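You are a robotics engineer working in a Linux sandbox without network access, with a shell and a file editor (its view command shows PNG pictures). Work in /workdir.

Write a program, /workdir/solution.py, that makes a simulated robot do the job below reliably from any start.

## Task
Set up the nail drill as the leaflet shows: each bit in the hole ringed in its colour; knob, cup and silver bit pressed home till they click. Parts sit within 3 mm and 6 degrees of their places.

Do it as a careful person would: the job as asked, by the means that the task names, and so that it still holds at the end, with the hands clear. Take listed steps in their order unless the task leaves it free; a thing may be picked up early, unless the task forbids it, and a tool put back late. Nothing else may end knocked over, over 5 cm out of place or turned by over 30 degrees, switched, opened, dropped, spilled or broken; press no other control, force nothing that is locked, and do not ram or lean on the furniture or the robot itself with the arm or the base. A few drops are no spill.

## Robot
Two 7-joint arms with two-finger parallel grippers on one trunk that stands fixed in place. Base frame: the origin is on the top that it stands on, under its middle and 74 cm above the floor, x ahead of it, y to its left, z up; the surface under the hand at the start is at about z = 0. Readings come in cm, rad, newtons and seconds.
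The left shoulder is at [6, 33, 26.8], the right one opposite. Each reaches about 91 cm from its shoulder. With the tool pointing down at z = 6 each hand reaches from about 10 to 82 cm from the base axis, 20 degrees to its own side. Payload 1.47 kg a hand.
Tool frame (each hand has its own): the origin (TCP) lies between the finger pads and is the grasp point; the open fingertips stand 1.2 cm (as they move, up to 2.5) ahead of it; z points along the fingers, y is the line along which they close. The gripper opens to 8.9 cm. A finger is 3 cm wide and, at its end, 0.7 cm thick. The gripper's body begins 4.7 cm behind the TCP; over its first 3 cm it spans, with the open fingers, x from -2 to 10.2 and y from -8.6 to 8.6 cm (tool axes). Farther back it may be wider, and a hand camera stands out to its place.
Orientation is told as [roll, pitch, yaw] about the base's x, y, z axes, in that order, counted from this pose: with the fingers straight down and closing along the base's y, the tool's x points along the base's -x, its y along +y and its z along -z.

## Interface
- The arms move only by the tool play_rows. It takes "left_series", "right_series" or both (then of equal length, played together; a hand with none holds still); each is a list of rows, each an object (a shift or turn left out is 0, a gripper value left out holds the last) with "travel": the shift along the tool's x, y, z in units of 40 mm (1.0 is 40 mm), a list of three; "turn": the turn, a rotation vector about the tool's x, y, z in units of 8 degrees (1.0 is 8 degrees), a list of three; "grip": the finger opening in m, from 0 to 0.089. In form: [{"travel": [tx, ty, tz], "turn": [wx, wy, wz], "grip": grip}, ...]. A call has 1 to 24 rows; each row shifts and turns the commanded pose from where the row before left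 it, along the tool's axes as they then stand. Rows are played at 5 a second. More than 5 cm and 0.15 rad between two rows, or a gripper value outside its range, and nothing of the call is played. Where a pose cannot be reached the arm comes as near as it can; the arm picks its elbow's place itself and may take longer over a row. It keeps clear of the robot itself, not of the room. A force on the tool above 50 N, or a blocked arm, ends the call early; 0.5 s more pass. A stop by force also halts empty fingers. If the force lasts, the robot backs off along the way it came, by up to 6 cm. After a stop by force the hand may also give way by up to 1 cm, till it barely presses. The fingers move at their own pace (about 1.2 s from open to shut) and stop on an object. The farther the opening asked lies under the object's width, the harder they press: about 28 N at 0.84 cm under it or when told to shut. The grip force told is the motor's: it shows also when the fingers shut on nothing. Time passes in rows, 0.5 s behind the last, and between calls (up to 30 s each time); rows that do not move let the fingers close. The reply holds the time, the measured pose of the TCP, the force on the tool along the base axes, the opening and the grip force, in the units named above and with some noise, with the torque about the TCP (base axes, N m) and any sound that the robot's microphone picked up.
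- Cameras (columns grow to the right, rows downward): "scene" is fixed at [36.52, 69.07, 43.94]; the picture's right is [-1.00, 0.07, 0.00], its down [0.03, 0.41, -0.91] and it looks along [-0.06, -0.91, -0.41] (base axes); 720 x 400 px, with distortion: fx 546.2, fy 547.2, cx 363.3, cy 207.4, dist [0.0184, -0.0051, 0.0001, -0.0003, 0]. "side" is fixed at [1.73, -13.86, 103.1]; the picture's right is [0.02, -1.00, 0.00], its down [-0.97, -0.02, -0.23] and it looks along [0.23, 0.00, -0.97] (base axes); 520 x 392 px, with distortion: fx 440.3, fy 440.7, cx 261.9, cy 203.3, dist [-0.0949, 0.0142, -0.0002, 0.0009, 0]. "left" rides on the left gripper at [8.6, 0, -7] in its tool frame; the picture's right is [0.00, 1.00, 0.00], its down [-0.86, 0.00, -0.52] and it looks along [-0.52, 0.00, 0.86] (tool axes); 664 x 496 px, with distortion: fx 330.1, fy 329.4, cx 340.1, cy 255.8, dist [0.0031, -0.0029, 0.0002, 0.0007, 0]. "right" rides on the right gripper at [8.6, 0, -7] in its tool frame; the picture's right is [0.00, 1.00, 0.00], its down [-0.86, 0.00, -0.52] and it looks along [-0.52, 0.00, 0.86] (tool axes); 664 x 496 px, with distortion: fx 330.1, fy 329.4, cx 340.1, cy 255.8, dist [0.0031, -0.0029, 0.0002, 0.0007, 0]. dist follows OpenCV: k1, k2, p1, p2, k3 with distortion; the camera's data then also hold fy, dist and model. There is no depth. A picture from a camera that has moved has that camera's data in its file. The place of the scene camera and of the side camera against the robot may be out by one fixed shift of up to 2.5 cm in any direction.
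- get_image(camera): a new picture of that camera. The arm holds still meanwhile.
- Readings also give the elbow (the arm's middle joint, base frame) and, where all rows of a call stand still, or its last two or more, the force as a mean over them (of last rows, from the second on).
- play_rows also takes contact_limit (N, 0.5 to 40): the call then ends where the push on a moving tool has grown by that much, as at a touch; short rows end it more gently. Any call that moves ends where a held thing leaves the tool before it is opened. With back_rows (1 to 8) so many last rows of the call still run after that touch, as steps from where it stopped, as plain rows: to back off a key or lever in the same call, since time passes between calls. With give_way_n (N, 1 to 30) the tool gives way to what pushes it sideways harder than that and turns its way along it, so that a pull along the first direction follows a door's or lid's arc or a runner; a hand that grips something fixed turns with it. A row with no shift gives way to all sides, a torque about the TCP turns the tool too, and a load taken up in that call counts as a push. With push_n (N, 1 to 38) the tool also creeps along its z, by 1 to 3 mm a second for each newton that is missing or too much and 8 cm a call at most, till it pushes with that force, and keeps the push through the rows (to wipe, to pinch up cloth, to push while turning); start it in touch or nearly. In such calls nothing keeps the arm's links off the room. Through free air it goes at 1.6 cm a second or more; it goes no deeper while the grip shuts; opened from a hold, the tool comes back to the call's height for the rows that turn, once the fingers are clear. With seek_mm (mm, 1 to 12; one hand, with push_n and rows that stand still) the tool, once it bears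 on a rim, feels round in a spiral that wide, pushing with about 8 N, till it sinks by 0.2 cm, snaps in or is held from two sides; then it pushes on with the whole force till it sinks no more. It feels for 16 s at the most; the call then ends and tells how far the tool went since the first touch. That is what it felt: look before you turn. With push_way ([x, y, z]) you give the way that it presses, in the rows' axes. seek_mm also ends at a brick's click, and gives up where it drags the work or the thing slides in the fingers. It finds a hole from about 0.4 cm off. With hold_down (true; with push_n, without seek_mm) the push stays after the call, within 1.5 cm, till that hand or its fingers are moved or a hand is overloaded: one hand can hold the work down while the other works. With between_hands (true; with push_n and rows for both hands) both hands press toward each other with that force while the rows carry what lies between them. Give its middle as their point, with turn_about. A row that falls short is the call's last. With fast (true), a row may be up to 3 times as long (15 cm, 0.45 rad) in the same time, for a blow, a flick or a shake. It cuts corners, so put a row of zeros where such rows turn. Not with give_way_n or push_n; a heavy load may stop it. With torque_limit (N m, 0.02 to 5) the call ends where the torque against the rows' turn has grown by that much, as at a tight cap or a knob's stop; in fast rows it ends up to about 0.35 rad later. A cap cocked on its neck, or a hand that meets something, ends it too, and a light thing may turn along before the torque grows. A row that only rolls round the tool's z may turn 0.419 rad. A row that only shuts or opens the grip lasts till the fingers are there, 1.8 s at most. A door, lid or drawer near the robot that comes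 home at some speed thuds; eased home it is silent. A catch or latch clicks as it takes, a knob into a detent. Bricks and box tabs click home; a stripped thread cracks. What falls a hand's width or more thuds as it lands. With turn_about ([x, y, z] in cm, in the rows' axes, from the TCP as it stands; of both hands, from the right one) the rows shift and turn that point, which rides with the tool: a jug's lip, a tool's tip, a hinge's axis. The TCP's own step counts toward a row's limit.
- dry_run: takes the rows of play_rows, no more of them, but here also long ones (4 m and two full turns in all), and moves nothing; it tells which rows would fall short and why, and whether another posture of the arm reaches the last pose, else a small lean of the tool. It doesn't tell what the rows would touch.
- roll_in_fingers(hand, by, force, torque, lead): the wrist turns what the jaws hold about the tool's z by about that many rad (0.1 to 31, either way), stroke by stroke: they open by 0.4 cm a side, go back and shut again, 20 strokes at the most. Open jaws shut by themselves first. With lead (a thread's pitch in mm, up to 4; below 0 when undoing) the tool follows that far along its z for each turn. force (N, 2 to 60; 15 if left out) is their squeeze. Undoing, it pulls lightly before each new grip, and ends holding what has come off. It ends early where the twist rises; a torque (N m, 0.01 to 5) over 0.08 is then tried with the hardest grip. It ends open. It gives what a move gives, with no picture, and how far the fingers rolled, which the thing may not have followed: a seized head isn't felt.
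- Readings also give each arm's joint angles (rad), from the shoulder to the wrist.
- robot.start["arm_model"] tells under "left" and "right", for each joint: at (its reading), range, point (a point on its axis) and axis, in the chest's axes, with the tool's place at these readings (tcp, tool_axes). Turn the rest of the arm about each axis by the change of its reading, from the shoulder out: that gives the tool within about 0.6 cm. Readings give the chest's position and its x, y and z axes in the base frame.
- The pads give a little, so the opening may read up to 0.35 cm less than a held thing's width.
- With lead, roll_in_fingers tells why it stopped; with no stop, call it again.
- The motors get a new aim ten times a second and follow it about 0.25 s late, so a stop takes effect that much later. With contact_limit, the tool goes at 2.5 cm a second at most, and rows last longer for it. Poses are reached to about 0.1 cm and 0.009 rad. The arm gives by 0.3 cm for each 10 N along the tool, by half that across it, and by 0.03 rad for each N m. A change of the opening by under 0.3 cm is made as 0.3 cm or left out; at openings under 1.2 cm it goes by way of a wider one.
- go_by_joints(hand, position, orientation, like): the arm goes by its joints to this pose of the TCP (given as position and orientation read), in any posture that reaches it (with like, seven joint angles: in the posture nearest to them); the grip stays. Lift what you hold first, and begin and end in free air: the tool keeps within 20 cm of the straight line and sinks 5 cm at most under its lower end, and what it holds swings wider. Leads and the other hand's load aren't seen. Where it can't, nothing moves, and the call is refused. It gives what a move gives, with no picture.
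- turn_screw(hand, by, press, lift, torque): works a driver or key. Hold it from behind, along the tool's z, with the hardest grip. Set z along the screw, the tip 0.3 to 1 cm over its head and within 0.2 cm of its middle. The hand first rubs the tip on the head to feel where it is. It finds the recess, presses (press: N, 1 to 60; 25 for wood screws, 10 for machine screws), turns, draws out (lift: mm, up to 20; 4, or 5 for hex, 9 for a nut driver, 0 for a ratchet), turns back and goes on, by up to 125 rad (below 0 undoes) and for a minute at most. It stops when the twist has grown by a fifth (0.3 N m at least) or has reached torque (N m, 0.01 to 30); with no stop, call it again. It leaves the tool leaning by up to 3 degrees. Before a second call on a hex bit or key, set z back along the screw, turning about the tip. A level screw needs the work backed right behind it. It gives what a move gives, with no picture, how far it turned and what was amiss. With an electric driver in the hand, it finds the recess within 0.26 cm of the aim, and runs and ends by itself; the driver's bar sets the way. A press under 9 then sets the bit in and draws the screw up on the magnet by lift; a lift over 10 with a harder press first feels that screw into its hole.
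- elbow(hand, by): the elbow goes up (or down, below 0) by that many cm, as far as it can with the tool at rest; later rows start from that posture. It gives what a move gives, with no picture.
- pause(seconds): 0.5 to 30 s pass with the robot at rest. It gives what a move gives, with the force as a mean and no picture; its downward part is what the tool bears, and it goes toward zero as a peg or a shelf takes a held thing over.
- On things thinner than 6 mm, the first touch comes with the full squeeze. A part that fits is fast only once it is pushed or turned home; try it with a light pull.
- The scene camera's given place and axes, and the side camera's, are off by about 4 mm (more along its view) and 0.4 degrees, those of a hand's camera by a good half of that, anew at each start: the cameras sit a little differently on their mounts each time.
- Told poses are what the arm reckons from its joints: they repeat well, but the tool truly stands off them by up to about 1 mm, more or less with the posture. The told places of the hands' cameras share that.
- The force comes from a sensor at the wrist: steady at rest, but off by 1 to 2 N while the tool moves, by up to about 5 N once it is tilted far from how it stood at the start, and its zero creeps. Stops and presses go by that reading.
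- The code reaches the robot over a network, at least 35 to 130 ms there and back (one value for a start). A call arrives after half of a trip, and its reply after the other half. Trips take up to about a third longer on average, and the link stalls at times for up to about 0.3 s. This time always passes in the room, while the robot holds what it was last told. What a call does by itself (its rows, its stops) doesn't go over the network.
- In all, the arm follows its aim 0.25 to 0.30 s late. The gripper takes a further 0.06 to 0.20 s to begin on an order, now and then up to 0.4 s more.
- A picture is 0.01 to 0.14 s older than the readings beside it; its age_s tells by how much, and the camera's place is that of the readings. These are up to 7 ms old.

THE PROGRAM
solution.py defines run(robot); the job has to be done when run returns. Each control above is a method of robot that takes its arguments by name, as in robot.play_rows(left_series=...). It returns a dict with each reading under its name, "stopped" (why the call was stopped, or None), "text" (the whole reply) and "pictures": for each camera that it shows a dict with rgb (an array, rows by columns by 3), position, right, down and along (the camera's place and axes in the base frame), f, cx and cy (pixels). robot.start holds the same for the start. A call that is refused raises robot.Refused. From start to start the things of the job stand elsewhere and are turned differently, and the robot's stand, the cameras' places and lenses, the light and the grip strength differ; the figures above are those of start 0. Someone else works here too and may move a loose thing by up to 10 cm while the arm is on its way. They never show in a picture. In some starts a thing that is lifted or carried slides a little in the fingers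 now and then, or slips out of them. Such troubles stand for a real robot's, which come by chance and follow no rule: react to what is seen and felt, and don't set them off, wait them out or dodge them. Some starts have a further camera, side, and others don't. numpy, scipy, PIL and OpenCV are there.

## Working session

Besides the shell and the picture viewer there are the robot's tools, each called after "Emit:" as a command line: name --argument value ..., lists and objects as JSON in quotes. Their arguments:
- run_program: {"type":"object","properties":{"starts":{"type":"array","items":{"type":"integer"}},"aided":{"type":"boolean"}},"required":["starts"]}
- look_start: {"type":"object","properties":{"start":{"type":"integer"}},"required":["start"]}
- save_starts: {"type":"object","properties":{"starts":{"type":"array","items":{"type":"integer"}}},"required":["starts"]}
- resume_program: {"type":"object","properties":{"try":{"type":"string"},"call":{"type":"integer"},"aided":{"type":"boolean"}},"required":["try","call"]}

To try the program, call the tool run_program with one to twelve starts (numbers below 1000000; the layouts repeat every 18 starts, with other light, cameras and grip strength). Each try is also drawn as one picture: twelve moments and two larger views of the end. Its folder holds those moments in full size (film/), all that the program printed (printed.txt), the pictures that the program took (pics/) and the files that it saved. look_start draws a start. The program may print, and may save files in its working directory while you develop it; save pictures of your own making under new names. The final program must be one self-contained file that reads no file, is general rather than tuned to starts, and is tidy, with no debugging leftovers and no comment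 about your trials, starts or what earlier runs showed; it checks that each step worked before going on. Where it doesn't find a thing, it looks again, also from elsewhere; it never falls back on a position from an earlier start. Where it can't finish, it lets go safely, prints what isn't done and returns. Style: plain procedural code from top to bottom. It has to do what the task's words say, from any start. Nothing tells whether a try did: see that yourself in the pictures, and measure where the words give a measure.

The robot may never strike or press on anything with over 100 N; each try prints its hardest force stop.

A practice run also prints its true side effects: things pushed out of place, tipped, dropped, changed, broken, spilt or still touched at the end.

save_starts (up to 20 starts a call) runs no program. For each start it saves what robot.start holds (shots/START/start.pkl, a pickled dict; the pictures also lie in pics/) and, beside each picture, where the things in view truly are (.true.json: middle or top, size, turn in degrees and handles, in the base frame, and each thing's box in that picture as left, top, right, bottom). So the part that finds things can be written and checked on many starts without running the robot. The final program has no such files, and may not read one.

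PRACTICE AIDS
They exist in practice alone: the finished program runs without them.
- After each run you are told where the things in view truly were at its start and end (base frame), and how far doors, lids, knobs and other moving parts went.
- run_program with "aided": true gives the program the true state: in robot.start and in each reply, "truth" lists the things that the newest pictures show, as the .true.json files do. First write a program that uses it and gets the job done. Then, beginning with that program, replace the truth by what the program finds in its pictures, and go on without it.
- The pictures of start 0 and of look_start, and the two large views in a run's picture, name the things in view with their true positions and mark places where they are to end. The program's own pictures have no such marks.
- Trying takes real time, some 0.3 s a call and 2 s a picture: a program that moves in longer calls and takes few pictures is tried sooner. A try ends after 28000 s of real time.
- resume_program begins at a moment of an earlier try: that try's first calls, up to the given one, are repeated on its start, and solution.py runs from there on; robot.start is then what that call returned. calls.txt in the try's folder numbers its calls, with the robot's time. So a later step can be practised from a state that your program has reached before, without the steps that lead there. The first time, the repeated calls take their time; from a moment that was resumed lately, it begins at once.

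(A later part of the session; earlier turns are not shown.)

```bash
cd /workdir && wc -l dev/p[0-9]_*.py dev/log.py && cat dev/p9_job.py
```

```text
   192 dev/p1_kin.py
   181 dev/p2_models.py
   337 dev/p3_plan.py
   106 dev/p4_cam.py
   117 dev/p5_fit.py
   414 dev/p6_find.py
   225 dev/p7_survey.py
   240 dev/p8_work.py
   571 dev/p9_job.py
   115 dev/log.py
  2498 total


# ---------------------------------------------------------------- taking a part

def review(view, wanted):
    """Measures the wanted part anew, and follows any other thing that has been moved."""
    for name, pose in list(W["at"].items()):
        if name not in W["in"] and name not in (wanted, "leaflet", "rest"):
            skip = (name,) + BENEATH.get(name, ())
            score, weight = judge([view], name, pose, skip)
            if weight[0] > 1 and (score[0] < 0.2 or name == W["in"].get(wanted)):
                moved = search([view], name, near=middle_of(name, pose), radius=11, least=0.45, loyalty=1.3)
                log("review", name, score, weight, pp(pose), "->", None if moved is None else pp(moved))  #DEV
                if moved is not None:
                    found_at(name, moved)
    middle, holder, pose = middle_of(wanted, W["at"][wanted]), W["in"].get(wanted), None
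    if holder == "rack":
        along = apply(inv(W["at"]["rack"]), middle)[0]
        pose = search_rack([view], wanted, [min(RACK_SLOTS, key=lambda x: abs(x - along))], 0.14)
    if pose is None:
        holder, pose = None, search([view], wanted, near=middle, radius=2)
    if pose is None:
        W["last seen"][wanted] = middle
        pose = search([view], wanted, near=middle, radius=11)
    log("recheck", wanted, round(max(one[0] for one in W["found"]), 2), pp(W["at"][wanted]), "->", None if pose is None else pp(pose))  #DEV
    if pose is None:
        forget(wanted, middle)
        raise Trouble(f"the {wanted} is not where it was")
    if wanted == "hood" and wanted in W["last seen"]:
        pose = by_red_band([view], pose, W["at"][wanted])
    if W["ends known"] and has_like_ends(wanted, pose) and pose[:3, 2] @ W["at"][wanted][:3, 2] < -0.7:
        pose = reversed_pose(wanted, pose)
    found_at(wanted, pose, holder)


def forget(name, near):
    W["at"].pop(name, None)
    W["in"].pop(name, None)
    W["last seen"][name], W["views"], W["ends known"] = near, [], False
    W["unseen"][:] = 1


def is_held(hand):
    return abs(W["width"][hand] - W["span"] + 0.1) < 0.45


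def squared(name, grip):
    """The grip once the fingers have turned the part along their faces; a ball stays as it is."""
    axis, pivot = grip[:3, 2], apply(grip, Z * GRIPS[kind(name)][0])
    if name == "blue bit" or abs(axis[1]) > 0.9:
        return grip
    return frame(pivot, np.cross(axis, unit(axis * (1, 0, 1)))) @ frame(-pivot) @ grip


def roll_clear(name):
    """Rolls a lying part that the fingers cannot get round away from what hems it in, under their shut tips."""
    plan = plan_roll(name)
    log("roll", name, plan["hand"], round(plan["cost"], 1), plan["stroke"], pp(plan["path"][1]))  #DEV
    if not np.isfinite(plan["cost"]):
        raise Trouble(f"there is no way to take the {name}")
    hand, (above, tool), stroke = plan["hand"], plan["path"], plan["stroke"]
    W["trying"] = hand, tool
    park(other_hand(hand), tool[:3, 3])
    set_width(hand, 0)
    travel(hand, plan["q"])
    move(hand, (shifted(tool, Z * 1.5), 1.5))
    move(hand, (tool, 0.4), (shifted(tool, Z * -0.7), 0.12), contact_limit=3)
    log("roll landing", W["tool"][hand][:3, 3] - tool[:3, 3])  #DEV
    if W["tool"][hand][2, 3] < tool[2, 3] + 0.2:
        play(hand, [{}] * 2 + rows_between(W["tool"][hand], shifted(W["tool"][hand], stroke), 0.25) + [{}] * 2, push_n=4)
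        W["at"][name] = shifted(W["at"][name], stroke / 2)
    rise_clear(hand, 7)
    set_width(hand, OPEN)


def fetch(name, place):
    """Takes up a part so that it can be brought to its place."""
    for count in range(5):
        plan = plan_fetch(name, W["at"][name], place)
        if plan["cost"] > 9:
            others = [plan_fetch(name, W["at"][name], None, manner) for manner in manners(name, W["at"][name])]
            plan = min([plan] + others, key=lambda one: one["cost"] + 5 * (one is not plan))
        hand, opening = plan["hand"], plan["opening"]
        log("plan", name, hand, round(plan["cost"], 1), round(opening, 1), pp(plan["hold"]))  #DEV
        if not np.isfinite(plan["cost"]):
            if count and is_lying(W["at"][name]):
                roll_clear(name)
            if not look_closely(middle_of(name, W["at"][name]), circle(0.8, 5 + count), 17):
                raise Trouble(f"there is no way to take the {name}")
            review(W["views"][-1], name)
            continue
        W["trying"] = hand, plan["path"][1]
        park(other_hand(hand), W["at"][name][:3, 3])
        if abs(W["width"][hand] - opening) > 0.3:
            set_width(hand, opening)
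        travel(hand, plan["q"])
        review(look(hand), name)
        pose = spun_like(name, W["at"][name], plan["path"][1] @ inv(plan["hold"]))
        path = pick_paths(pose[None], plan["hold"][None], plan["length"])[0]
        near = np.linalg.norm(path[0, 1, :3, 3] - plan["path"][1, :3, 3]) < 1.5
        if near and np.linalg.norm(turn_between(path[0, 1], plan["path"][1])) < 0.2 and np.isfinite(
                hand_costs(path, opening, obstacles((name,)))[0]):
            break
    else:
        raise Trouble(f"the {name} cannot be come at")
    above, tool = path[0]
    W["span"], touch = plan["span"], is_lying(pose) and plan["span"] < 2
    move(hand, (between(above, tool, 0.25), 1.5))
    reply = move(hand, (shifted(tool, Z * 0.6), 0.5), (shifted(tool, Z * -0.4 * touch), 0.12 if touch else 0.2), contact_limit=5)
    log("pick landing", W["tool"][hand][:3, 3] - tool[:3, 3])  #DEV
    if W["tool"][hand][2, 3] > tool[2, 3] + 0.4:
        move(hand, (above, 1.5))
        raise Trouble(f"the fingers met something over the {name}: {reply['stopped']}")
    grip = inv(W["tool"][hand]) @ pose
    set_width(hand, 0)
    if not is_held(hand):
        set_width(hand, opening)
        move(hand, (above, 1.5))
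        raise Trouble(f"the fingers did not close on the {name}")
    W["held"][hand], W["ends known"] = (name, squared(name, between(inv(plan["hold"]), grip, 0.5))), False
    del W["at"][name]
    W["in"].pop(name, None)
    rise = above[:3, 3] - tool[:3, 3]
    steady(move(hand, (shifted(W["tool"][hand], 0.35 * rise), 0.5), (shifted(W["tool"][hand], rise), 1.5)), name)


def steady(reply, name):
    if reply["stopped"]:
        raise Trouble(f"stopped with the {name}: {reply['stopped']}")


def rise_clear(hand, height):
    """Straight up; the first step takes up what the arm has given under a push."""
    tool = W["tool"][hand]
    move(hand, (shifted(tool, Z * 1.4), 1.5))
    move(hand, (shifted(W["tool"][hand], Z * (tool[2, 3] + height - W["tool"][hand][2, 3])), 1.5))


def lay_aside(hand, name, place):
    """Leaves the held part on the table, where it can be taken in a better way."""
    plan = plan_aside(hand, name, place)
    if not np.isfinite(plan["cost"]):
        raise Trouble(f"there is no room to lay the {name} down")
    log("aside", name, round(plan["cost"], 1), pp(plan["path"][1]))  #DEV
    W["trying"] = hand, plan["path"][1]
    carry(hand, plan["q"])
    set_down(hand, plan["path"][1])


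def set_down(hand, tool):
    """Lowers the held part until it touches, and leaves it there."""
    move(hand, (shifted(tool, Z * 0.7), 0.4), (shifted(tool, Z * -0.5), 0.12), contact_limit=4)
    name, grip = W["held"].pop(hand)
    found_at(name, W["tool"][hand] @ grip)
    W["last seen"][name] = W["at"][name][:3, 3]
    set_width(hand, W["span"] + LET_GO)
    rise_clear(hand, 5)


# ---------------------------------------------------------------- measuring a part against its seat

def watch(hand, name, place, high, low, anew=False):
    """Brings the other hand's camera to where it sees the part and its seat from a second side, or from a new one.

    The working hand will go between the tool poses high and low.
    """
    before = (W["tool"][other_hand(hand)] @ W["mount"][other_hand(hand)])[:3, 3]
    pose, mouth = shifted(home(place), high[:3, 3] - low[:3, 3]), apply(home(place), Z * place["depth"])
    own = (high @ W["mount"][hand])[:3, 3] - mouth
    distance = 18 + 1.1 * model(name)["reach"]
    slabs, eyes, costs = hand_slabs(high, W["width"][hand]) + occluders(), [], []
    points = np.vstack([pose[:3, 3], mouth + 0.2 * Z, apply(pose, model(name)["skin"])])
    for bearing in np.arange(20) * np.pi / 10:
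        for rise, farther in ((0.35, 0), (0.55, 0), (0.8, 0), (0.45, 8), (0.7, 8)):
            eyes.append(mouth + (distance + farther) * (rot(Z * bearing) @ rot(-Y * rise) @ X))
            unseen = blocked(points, eyes[-1], slabs).any(1)
            across = abs(np.sin(bearing - np.arctan2(own[1], own[0])))
            costs.append(6 * unseen[2:].mean() + 4 * unseen[:2].sum() + 5 * (1 - across) ** 1.5 + farther / 5
                         + anew * np.clip(12 - 0.8 * np.linalg.norm(eyes[-1] - before), 0, 8))
    tools = np.concatenate([viewpoints(other_hand(hand), eye, mouth + 1.5 * Z, 8) for eye in eyes])
    sink = low[:3, 3] - W["tool"][hand][:3, 3]
    wrist = arm_balls(hand, link_poses(hand, W["q"][hand]))[0, 17:]
    reserved = hand_slabs(low, W["width"][hand]) + [post(ball + sink - 4 * Z, ball, 4.5) for ball in wrist]
    crossed = np.maximum(0, SIDE[hand] * (apply(tools, [-25 * Z])[:, 0, 1] - mouth[1]))
    if not stand_at(other_hand(hand), tools, np.repeat(costs, 8) + crossed / 8, reserved):
        print(f"the {name} is watched by one camera only")
    log("watch cost", round(costs[np.linalg.norm(np.array(eyes) - (W["tool"][other_hand(hand)] @ W["mount"][other_hand(hand)])[:3, 3], axis=1).argmin()], 1), "of", round(min(costs), 1))  #DEV


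def tool_for(hand, place, height, aim=(0, 0)):
    """The tool pose that holds the part square over its seat, at a height."""
    name, grip = W["held"][hand]
    return spun_like(name, home(place), W["tool"][hand] @ grip) @ frame((*aim, height)) @ inv(grip)


def height_over(hand, place):
    return (inv(home(place)) @ W["tool"][hand] @ W["held"][hand][1])[2, 3]


def track(views, name, pose, axes, slack, stray, others, tries, enough=0.72):
    """Fits a thing from its expected pose and from others round it; gives the best and how well that is borne out.

    Slack tells how far it is likely to be off along and about the axes, and stray how far after a mishap.
    """
    found = []
    for count in range(tries):
        off = W["dice"].normal(0, stray) * (count > 1)
        start = axes @ frame(off[:3], off[3:]) @ inv(axes) @ pose
        fitted, borne, total = fit(views, name, start, np.divide(stray if count else slack, 3), axes,
                                   others=others, spans=(10, 6, 3, 2))
        colour, seen = np.array([agreement(view, name, fitted[None], 0 * open_pixels(view), others) for view in views])[..., 0].T
        score = borne * (colour @ seen / (seen.sum() + 0.01)) ** 0.5 * min(1, total / 60)
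        change = inv(axes) @ fitted @ inv(pose) @ axes
        surprise = np.sum((np.r_[change[:3, 3], turn_between(np.eye(4), change)] / np.add(slack, 0.003)) ** 2)
        found.append((score * (0.8 + 0.2 * np.exp(-surprise / 8)) * (0.95 if count else 1), score, fitted, count, borne, total))
        if count == 0 and found[0][0] > enough:
            break
    best = max(found, key=lambda one: one[0])
    log("    track", name, np.round([best[1], best[4], best[5]], 2), "try", best[3], "first", round(found[0][1], 2), "moved", (inv(axes) @ best[2] @ inv(pose) @ axes)[:3, 3], np.degrees(turn_between(pose, best[2]) @ axes[:3, :3]))  #DEV
    return best[2], best[1]


def look_at_seat(hand, name, place, pose):
    """Pictures of both hands' cameras, brought into accord by how each shows the part's holder."""
    views = [{**look(one), "shadow": 0.8} for one in (hand, other_hand(hand))]
    holder, shape = ("base", "base with cup") if place["holder"] == "cup" else (place["holder"],) * 2
    others = occluders((holder, place["holder"], name)) + slabs_of(name, pose) * (name != "hood")
    axes = W["at"][holder] @ frame(model(holder)["middle"])
    slack = np.array((0.2, 0.2, 0.2, 0.03, 0.03, 0) if holder == "handpiece" else (0.2, 0.2, 0.15, 0, 0, 0.02))
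    seen, score = track(views, shape, W["at"][holder], axes, slack, 3 * slack, others, 5)
    if score < 0.25:
        seen = search(views, "base", 2, W["at"]["base"][:3, 3], 11)
        if seen is not None:
            found_at("base", seen)
        raise Trouble(f"the {holder} is not where it was")
    mouth = seen @ inv(W["at"][holder]) @ home(place) @ frame(Z * place["depth"])
    own = align([(views[0], shape, seen)], (0.06, 0.06, 0.06, 0.002, 0.002, 0.002), mouth, others, (4, 3, 2))[0]
    place_at(holder, shifted(seen, (own @ mouth - mouth)[:3, 3]))
    slack = np.array((0.2, 0.2, 0.2, 0.008, 0.008, 0.008))
    seen = track(views[1:], shape, W["at"][holder], views[1]["camera"], slack, 1.5 * slack, others, 6)[0]
    log("    view shifts", (own @ mouth - mouth)[:3, 3], (seen @ inv(W["at"][holder]) @ mouth - mouth)[:3, 3])  #DEV
    views[1]["camera"] = W["at"][holder] @ inv(seen) @ views[1]["camera"]
    return views


def shows_closed_end(views, cup):
    """Whether the pictures show the cup's upper end, and no dark mouth in it."""
    centre, rim = (apply(cup, circle(radius) + 4.4 * Z) for radius in (0.6, 1.47))
    darker = []
    for view in views:
        covered = hidden(view, centre, occluders(("cup",))) | (sample(view["free"], project(view, centre)) < 0.5)
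        if not covered.any() and unit(view["camera"][:3, 3] - centre[0]) @ cup[:3, 2] > 0.2:
            inner, outer = (np.median(sample(shades(view), project(view, ring))[:, 0]) for ring in (centre, rim))
            darker.append(outer - inner)
    log("  mouth", np.round(darker, 2))  #DEV
    return max(darker, default=1) < 0.4


def upended(name, pose):
    return pose @ frame(2 * model(name)["middle"], np.pi * X)


def measure_grip(hand, place, least=0.3, first=False):
    """Finds how the part sits in the fingers; tells how well the pictures bear that out."""
    name, grip = W["held"][hand]
    if not is_held(hand):
        raise Trouble(f"the {name} left the fingers")
    pose, angular = W["tool"][hand] @ grip, name in ("block", "hood")
    views = look_at_seat(hand, name, place, pose)
    axes, slack = pose @ frame(Z * GRIPS[kind(name)][0]), (0.1, 0.06, 0.1, 0.02, 0.035, 0.015 * angular)
    if name == "blue bit":
        slack = (0.1, 0.06, 0.1, 0.12, 0.12, 0)
        seen, score = track(views, name, pose, axes, slack, (0.1, 0.05, 0.1, 0.2, 0.15, 0), occluders(), 30, enough=0.85)
    else:
        seen, score = track(views, name, pose, axes, slack, (0.3, 0.15, 0.4, 0.06, 0.1, 0.03 * angular), occluders(), 12)
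    if score < 0.42:
        wide = track(views, name, pose, axes, slack, (0.7, 0.15, 0.8, 0.15, 0.45, 0.03 * angular), occluders(), 40)
        if wide[1] > max(0.45, score + 0.13):
< truncated lines 291-297 >
...3, 2], 2))  #DEV
        if turned[1] > max(0.45, score + 0.05):
            (seen, score), W["ends known"] = turned, True
    keep(views, [(name, seen), (place["holder"], W["at"][place["holder"]])])  #DEV
    if score > least:
        if name == "cup" and shows_closed_end(views, seen):
            seen = upended(name, seen)
        if name == "hood" and name in W["last seen"]:
            seen = by_red_band(views, seen, seen)
        W["held"][hand] = name, inv(W["tool"][hand]) @ seen
    log("  part vs seat", round(score, 2), pp(inv(home(place)) @ W["tool"][hand] @ W["held"][hand][1]))  #DEV
    return score


def off_axis(hand, place):
    """How far the held part's foot is off the seat's axis."""
    return np.linalg.norm(apply(inv(home(place)) @ W["tool"][hand] @ W["held"][hand][1], [0 * Z, Z])[:, :2], axis=1).max()


def has_slid(hand, grip):
    """Whether the held part sits so unlike an earlier grip that its way has to be planned anew."""
    change = inv(grip) @ W["held"][hand][1]
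    return change[2, 2] < 0.985 or np.linalg.norm(change[:3, 3]) > 1.2


def measure_seated(hand, name, place):
    """Finds a part that has been let go at its seat; tells how high it stands over it."""
    angular = name in ("block", "hood")
    slack, stray = (0.1, 0.1, 0.15, 0.03, 0.03, 0.01 * angular), (0.15, 0.15, 0.5, 0.06, 0.06, 0.02 * angular)
    for least in (0.45, 0.4, 0.35):
        views = look_at_seat(hand, name, place, W["at"][name])
        axes = W["at"][name] @ frame(Z * place["depth"])
        seen, score = track(views, name, W["at"][name], axes, slack, stray, occluders((name,)), 10)
        keep(views, [(name, seen), (place["holder"], W["at"][place["holder"]])])  #DEV
        log("PLACED", name, round(score, 2), pp(inv(home(place)) @ seen))  #DEV
        offset = inv(home(place)) @ seen
        if name == "cup" and score > 0.3 and shows_closed_end(views, seen):
            found_at(name, upended(name, seen))
            raise Trouble("the cup stands upside down")
        if score > least and np.linalg.norm(apply(offset, Z * place["depth"])[:2]) < 0.4:
            W["at"][name] = seen if name == "handpiece" else frame(seen[:3, 3], Z * yaw_of(seen))
            return offset[2, 3] + angular * max(0, 7.5 * abs(offset[2, 0]) - 0.1)
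        if least > 0.35:
            watch(hand, name, place, W["tool"][hand], shifted(W["tool"][hand], -4.5 * Z), anew=True)
    forget(name, seen[:3, 3])
    raise Trouble(f"the {name} is not seen in its place")


# ---------------------------------------------------------------- putting a part in its place

def bring_over(hand, name, place, limit):
    """Carries a part over its seat, with the other hand watching; if that costs over the limit, it is laid aside."""
    for _ in range(3):
        grip = W["held"][hand][1]
        cost, paths, q = plan_placing(hand, name, inv(grip)[None], place)
        if cost[0] > limit:
            break
        W["trying"] = hand, paths[0, 1]
        carry(hand, q[0])
        for anew in (False, True):
            watch(hand, name, place, tool_for(hand, place, place["depth"] + 0.7), tool_for(hand, place, 0), anew)
            if measure_grip(hand, place, first=True) > 0.35:
                break
        path = np.array([[tool_for(hand, place, place["depth"] + 4.5), tool_for(hand, place, lowest(hand, place))]])
        if not has_slid(hand, grip) and np.isfinite(hand_costs(path, W["width"][hand] + LET_GO, obstacles((name,)))[0]):
            return steady(move(hand, (tool_for(hand, place, place["depth"] + 4), 0.8)), name)
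    lay_aside(hand, name, place)
    raise Trouble(f"the {name} has to be taken anew")


def lowest(hand, place):
    """How near to its seat the held part can be brought."""
    name, grip = W["held"][hand]
    return short_by(name, inv(grip)[None], place)[0]


def downward(hand, place):
    return (W["tool"][hand][:3, :3].T @ -home(place)[:3, 2]).tolist()


def insert(hand, name, place):
    """Lowers a part into or onto its seat by feel, aiming anew where it lands on the rim."""
    depth, slim, grip = place["depth"], name.endswith("bit"), W["held"][hand][1]
    aims = np.array([(0, 0), (0, 0), (0, 0), (1, 0), (-1, 0), (0, 0.8), (0, -0.8)]) * (0.15 if slim else 0.06)
    for count, aim in enumerate(aims[:3] if name in W["last seen"] and not slim else aims):
        if count == 2:
            watch(hand, name, place, tool_for(hand, place, depth + 0.7), tool_for(hand, place, 0), anew=True)
        for _ in range(3):
            if has_slid(hand, grip):
                raise Trouble(f"the {name} has slid in the fingers")
            if move(hand, (tool_for(hand, place, depth + 0.8), 0.5), contact_limit=6)["stopped"] == "out of reach":
                raise Trouble(f"the arm does not get the {name} to its place")
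            measure_grip(hand, place)
            if off_axis(hand, place) < 0.2:
                break
        end = lowest(hand, place) if lowest(hand, place) > 0.2 else -0.25
        legs = [(depth + 0.35, 0.25), (max(depth - 0.5, end), 0.12)]
        legs += [(height, step) for height, step in ((end + 0.55, 0.3), (end, 0.12)) if height < depth - 0.5]
        move(hand, *[(tool_for(hand, place, height, aim), step) for height, step in legs], contact_limit=7)
        log("  inserted to", round(height_over(hand, place), 2), "short", round(lowest(hand, place), 2), "of", depth, pp(inv(home(place)) @ W["tool"][hand] @ W["held"][hand][1]))  #DEV
        if height_over(hand, place) > depth - 0.3 and is_held(hand) and not slim:
            reply = play(hand, [{}] * 4, push_n=8, seek_mm=3, push_way=downward(hand, place))
            log("  sought to", round(height_over(hand, place), 2), pp(inv(home(place)) @ W["tool"][hand] @ W["held"][hand][1]), said(reply))  #DEV
        if height_over(hand, place) < depth - 0.3:
            if measure_grip(hand, place, 0.45) <= 0.45 or off_axis(hand, place) < 0.4 and height_over(hand, place) < depth - 0.2:
                return
        rise_clear(hand, max(1.4, depth + 0.6 - height_over(hand, place)))
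    raise Trouble(f"the {name} does not go in")


def press_on_top(hand, name, place, force):
    """Pushes a part that stands in its seat with the fingertips."""
    width, pose = max(0.0, GRIPS[kind(name)][2] - 1.3) * (name == "cup"), home(place)
    top = apply(W["at"][name], Z * model(name)["edge"][:, 2].max())
    holds = np.array([frame(turn=Y * (np.pi - tilt)) @ frame(-Z * fingertip(width)) for tilt in (0, -0.1, 0.1)])
    paths = pick_paths(frame(top + 0.3 * Z, pose[:3, :3]) @ spins(name), holds)
    cost, paths, q = best_paths(hand, paths, width, obstacles((name,)), np.array([[0], [1], [1]]))
    if np.isfinite(cost.min()):
        park(other_hand(hand))
        travel(hand, q[cost.argmin()])
        set_width(hand, width)
        tool = paths[cost.argmin(), 1]
        move(hand, (shifted(tool, Z * 0.3), 0.5), (shifted(tool, Z * -0.8), 0.12), contact_limit=4)
        reply = play(hand, [{}] * 8, push_n=force, push_way=downward(hand, place))
        log("  pressed on top", force, W["tool"][hand][:3, 3] - tool[:3, 3], said(reply)[1:])  #DEV
        rise_clear(hand, 4)
        set_width(hand, GRIPS[kind(name)][2] + GAPE)
        watch(hand, name, place, W["tool"][hand], W["tool"][hand])


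def deliver(hand, name, place):
    """Puts the held part home, lets go and checks it; one that stands proud is pushed again."""
    clicks = W["clicks"]
    insert(hand, name, place)
    for force in (10, 18, 28):
        if hand in W["held"]:
            for push in (22, 34) if place["click"] else (force,):
                if W["clicks"] == clicks if place["click"] else height_over(hand, place) > lowest(hand, place) + 0.2:
                    reply = play(hand, [{}] * 8, push_n=push, push_way=downward(hand, place))
                    log("  pressed", push, "to", round(height_over(hand, place), 2), said(reply)[1:])  #DEV
            short, grip = lowest(hand, place), W["held"].pop(hand)[1]
            found_at(name, spun_like(name, home(place), W["tool"][hand] @ grip), place["holder"])
            set_width(hand, GRIPS[kind(name)][2] + LET_GO)
            rise_clear(hand, 6.5 if name in ("hood", "handpiece") else 4.5)
        else:
            press_on_top(hand, name, place, force + 10)
        proud = measure_seated(hand, name, place)
        if place["click"] and W["clicks"] > clicks and proud < 0.3:
            return place_at(name, home(place))
        if not place["click"] and proud < 0.2:
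            return
        if force < 28 and not place["click"]:
            tool = shifted(W["at"][name] @ inv(grip), Z * max(0, short - proud))
            move(hand, (shifted(tool, Z * 3.5), 1.5))
            move(hand, (tool, 0.3), contact_limit=5)
            set_width(hand, 0)
            W["held"][hand] = name, inv(W["tool"][hand]) @ W["at"].pop(name)
    W["faults"].append(f"the {name} is not pressed home")


def recover():
    """Lifts a held part clear after a mishap, and notes if it has left the fingers."""
    for hand, (name, _) in list(W["held"].items()):
        set_width(hand, 0)
        if not is_held(hand):
            forget(name, W["tool"][hand][:3, 3])
            del W["held"][hand]
            set_width(hand, W["span"] + GAPE)
        if free_room(hand, W["q"][hand], obstacles((name,)))[0] < 2.5:
            rise_clear(hand, 6)


def locate(name, doubted):
    """Looks for a part unless its place is known; where that is doubted, first anywhere else."""
    if doubted and name in W["at"]:
        W["mistaken"] = [(name, middle_of(name, W["at"][name]))]
        forget(name, W["mistaken"][0][1])
    hunt([name], W["last seen"].get(name, W["at"]["base"][:3, 3]), 15)
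    if name not in W["at"] and W["mistaken"]:
        forget(name, W["mistaken"].pop()[1])
        locate(name, False)
    return name in W["at"]


def set_in(name, place):
    """Gets one part into its place, in several attempts if need be; a hold that has failed twice is given up."""
    W["failed"], W["mistaken"], W["ends known"], taken = {hand: [] for hand in HANDS}, [], False, 0
    for attempt in range(12):
        try:
            if not W["held"]:
                if attempt == 4 and name in W["at"]:
                    forget(name, W["at"][name][:3, 3])
                if not locate(name, attempt == 7):
                    return W["faults"].append(f"the {name} is not found")
                taken = attempt
                fetch(name, place)
            hand = next(iter(W["held"]))
            bring_over(hand, name, place, 9 + 2 * attempt if (attempt - taken) % 3 < 2 else -1)
            return deliver(hand, name, place)
        except Trouble as trouble:
            log("TROUBLE", trouble)  #DEV
            print(trouble)
            if "trying" in W:
                hand, tool = W.pop("trying")
                W["failed"][hand].append(tool)
            recover()
    raise Trouble(f"the {name} could not be set in")


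def ring_colours(view, block):
    """The colour of each ring on the block at a pose, in the order of the holes; None if they are not all there."""
    rings = np.c_[HOLES, [BLOCK_TOP] * len(HOLES)][:, None] + circle(0.55)
    pixels = project(view, apply(fit([view], "block", block, ON_TOP)[0], rings))
    tints = np.median(sample(shades(view), pixels), axis=1)[:, 1:]
    unlike = np.linalg.norm(tints[:, None] - [COLOURS[colour][1:3] for colour in RINGS], axis=2)
    holes, chosen = linear_sum_assignment(unlike ** 2)
    log("rings", [RINGS[i] for i in chosen], unlike[holes, chosen], tints.ravel())  #DEV
    return [RINGS[i] for i in chosen] if unlike[holes, chosen].max() < 0.6 else None


def read_rings():
    """The seat of each bit, by the colours of the rings; a block that sits the wrong way round is turned."""
    for turn in (0, 0.4, 0.2):
        block = W["at"].get("block")
        if block is not None and look_closely(apply(block, Z * BLOCK_TOP), [rot(Z * (turn + i * np.pi / 4)) @ X for i in range(8)], 22):
            colours = ring_colours(W["views"][-1], block)
            if colours:
                return {colour + " bit": seat("block", hole, BLOCK_TOP, 1.5) for colour, hole in zip(colours, HOLES)}
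            if ring_colours(W["views"][-1], reversed_pose("block", block)):
                found_at("block", reversed_pose("block", block))
                set_in("block", SEATS["block"])
    raise Trouble("the rings on the block cannot be read")


def let_go_safely():
    """Puts down whatever is still held."""
    for hand, (name, grip) in list(W["held"].items()):
        try:
            lay_aside(hand, name, None)
        except Trouble:
            set_down(hand, shifted(W["tool"][hand], -Z * apply(W["tool"][hand] @ grip, model(name)["skin"])[:, 2].min()))


SEATS = {"block": seat("base", RECESS, BASE_TOP, 0.6),
         "orange sleeve 1": seat("block", PEGS[0], BLOCK_TOP + 1.4, 1.4, hole=False),
         "purple sleeve 1": seat("block", PEGS[2], BLOCK_TOP + 1.4, 1.4, hole=False),
         "orange sleeve 2": seat("block", PEGS[1], BLOCK_TOP + 1.4, 1.4, hole=False),
         "purple sleeve 2": seat("block", PEGS[3], BLOCK_TOP + 1.4, 1.4, hole=False),
         "hood": seat("block", (0, 0), BLOCK_TOP, 1.4, hole=False),
         "knob": seat("base", SHAFT, BASE_TOP + 1, 0.95, hole=False, click=True),
         "brush": seat("base", BRUSH_HOLE, BASE_TOP, 1.8),
         "cup": seat("base", WELL, BASE_TOP, 0.8, click=True),
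         "handpiece": seat("cup", (0, 0), 4.4, 4),
         "silver bit": seat("handpiece", (0, 0), 12, 1.6, click=True)}
BITS = ["red bit", "blue bit", "green bit", "yellow bit", "pink bit", "white bit"]


def run(robot):
    steps, seats = ["block"] + BITS + list(SEATS)[1:], dict(SEATS)
    if not resumed(robot):  #DEV
        begin(robot)
    else:  #DEV
        steps = W.get("steps") or [name for name in steps if name not in W["done"]]  #DEV
        seats.update(W.get("seats") or {c + " bit": seat("block", HOLES[i], BLOCK_TOP, 1.5) for i, c in enumerate("green yellow pink blue white red".split())}, **SEATS)  #DEV
    try:
        if not RESUME:  #DEV
            survey()
            steps[1:7] = sorted(BITS, key=lambda name: not is_lying(W["at"].get(name, np.eye(4))))
        while steps:
            W["steps"], W["seats"] = steps, seats  #DEV
            checkpoint()  #DEV
            if steps[0] not in seats:
                seats.update(read_rings())
            if seats[steps[0]]["holder"] not in W["at"]:
                raise Trouble(f"the {steps[0]} has nothing to go into")
            set_in(steps[0], seats[steps[0]])
            steps.pop(0)
        for hand in HANDS:
            park(hand)
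    except Trouble as trouble:
        W["faults"].append(str(trouble))
        let_go_safely()
    except Exception:  #DEV
        log(_tb.format_exc())  #DEV
    faults = W["faults"] + [f"the {name} is not set in" for name in steps]
    print("Not done: " + "; ".join(faults) if faults else "The nail drill is set up.")
    log("END", faults[:3], len(faults))  #DEV
```

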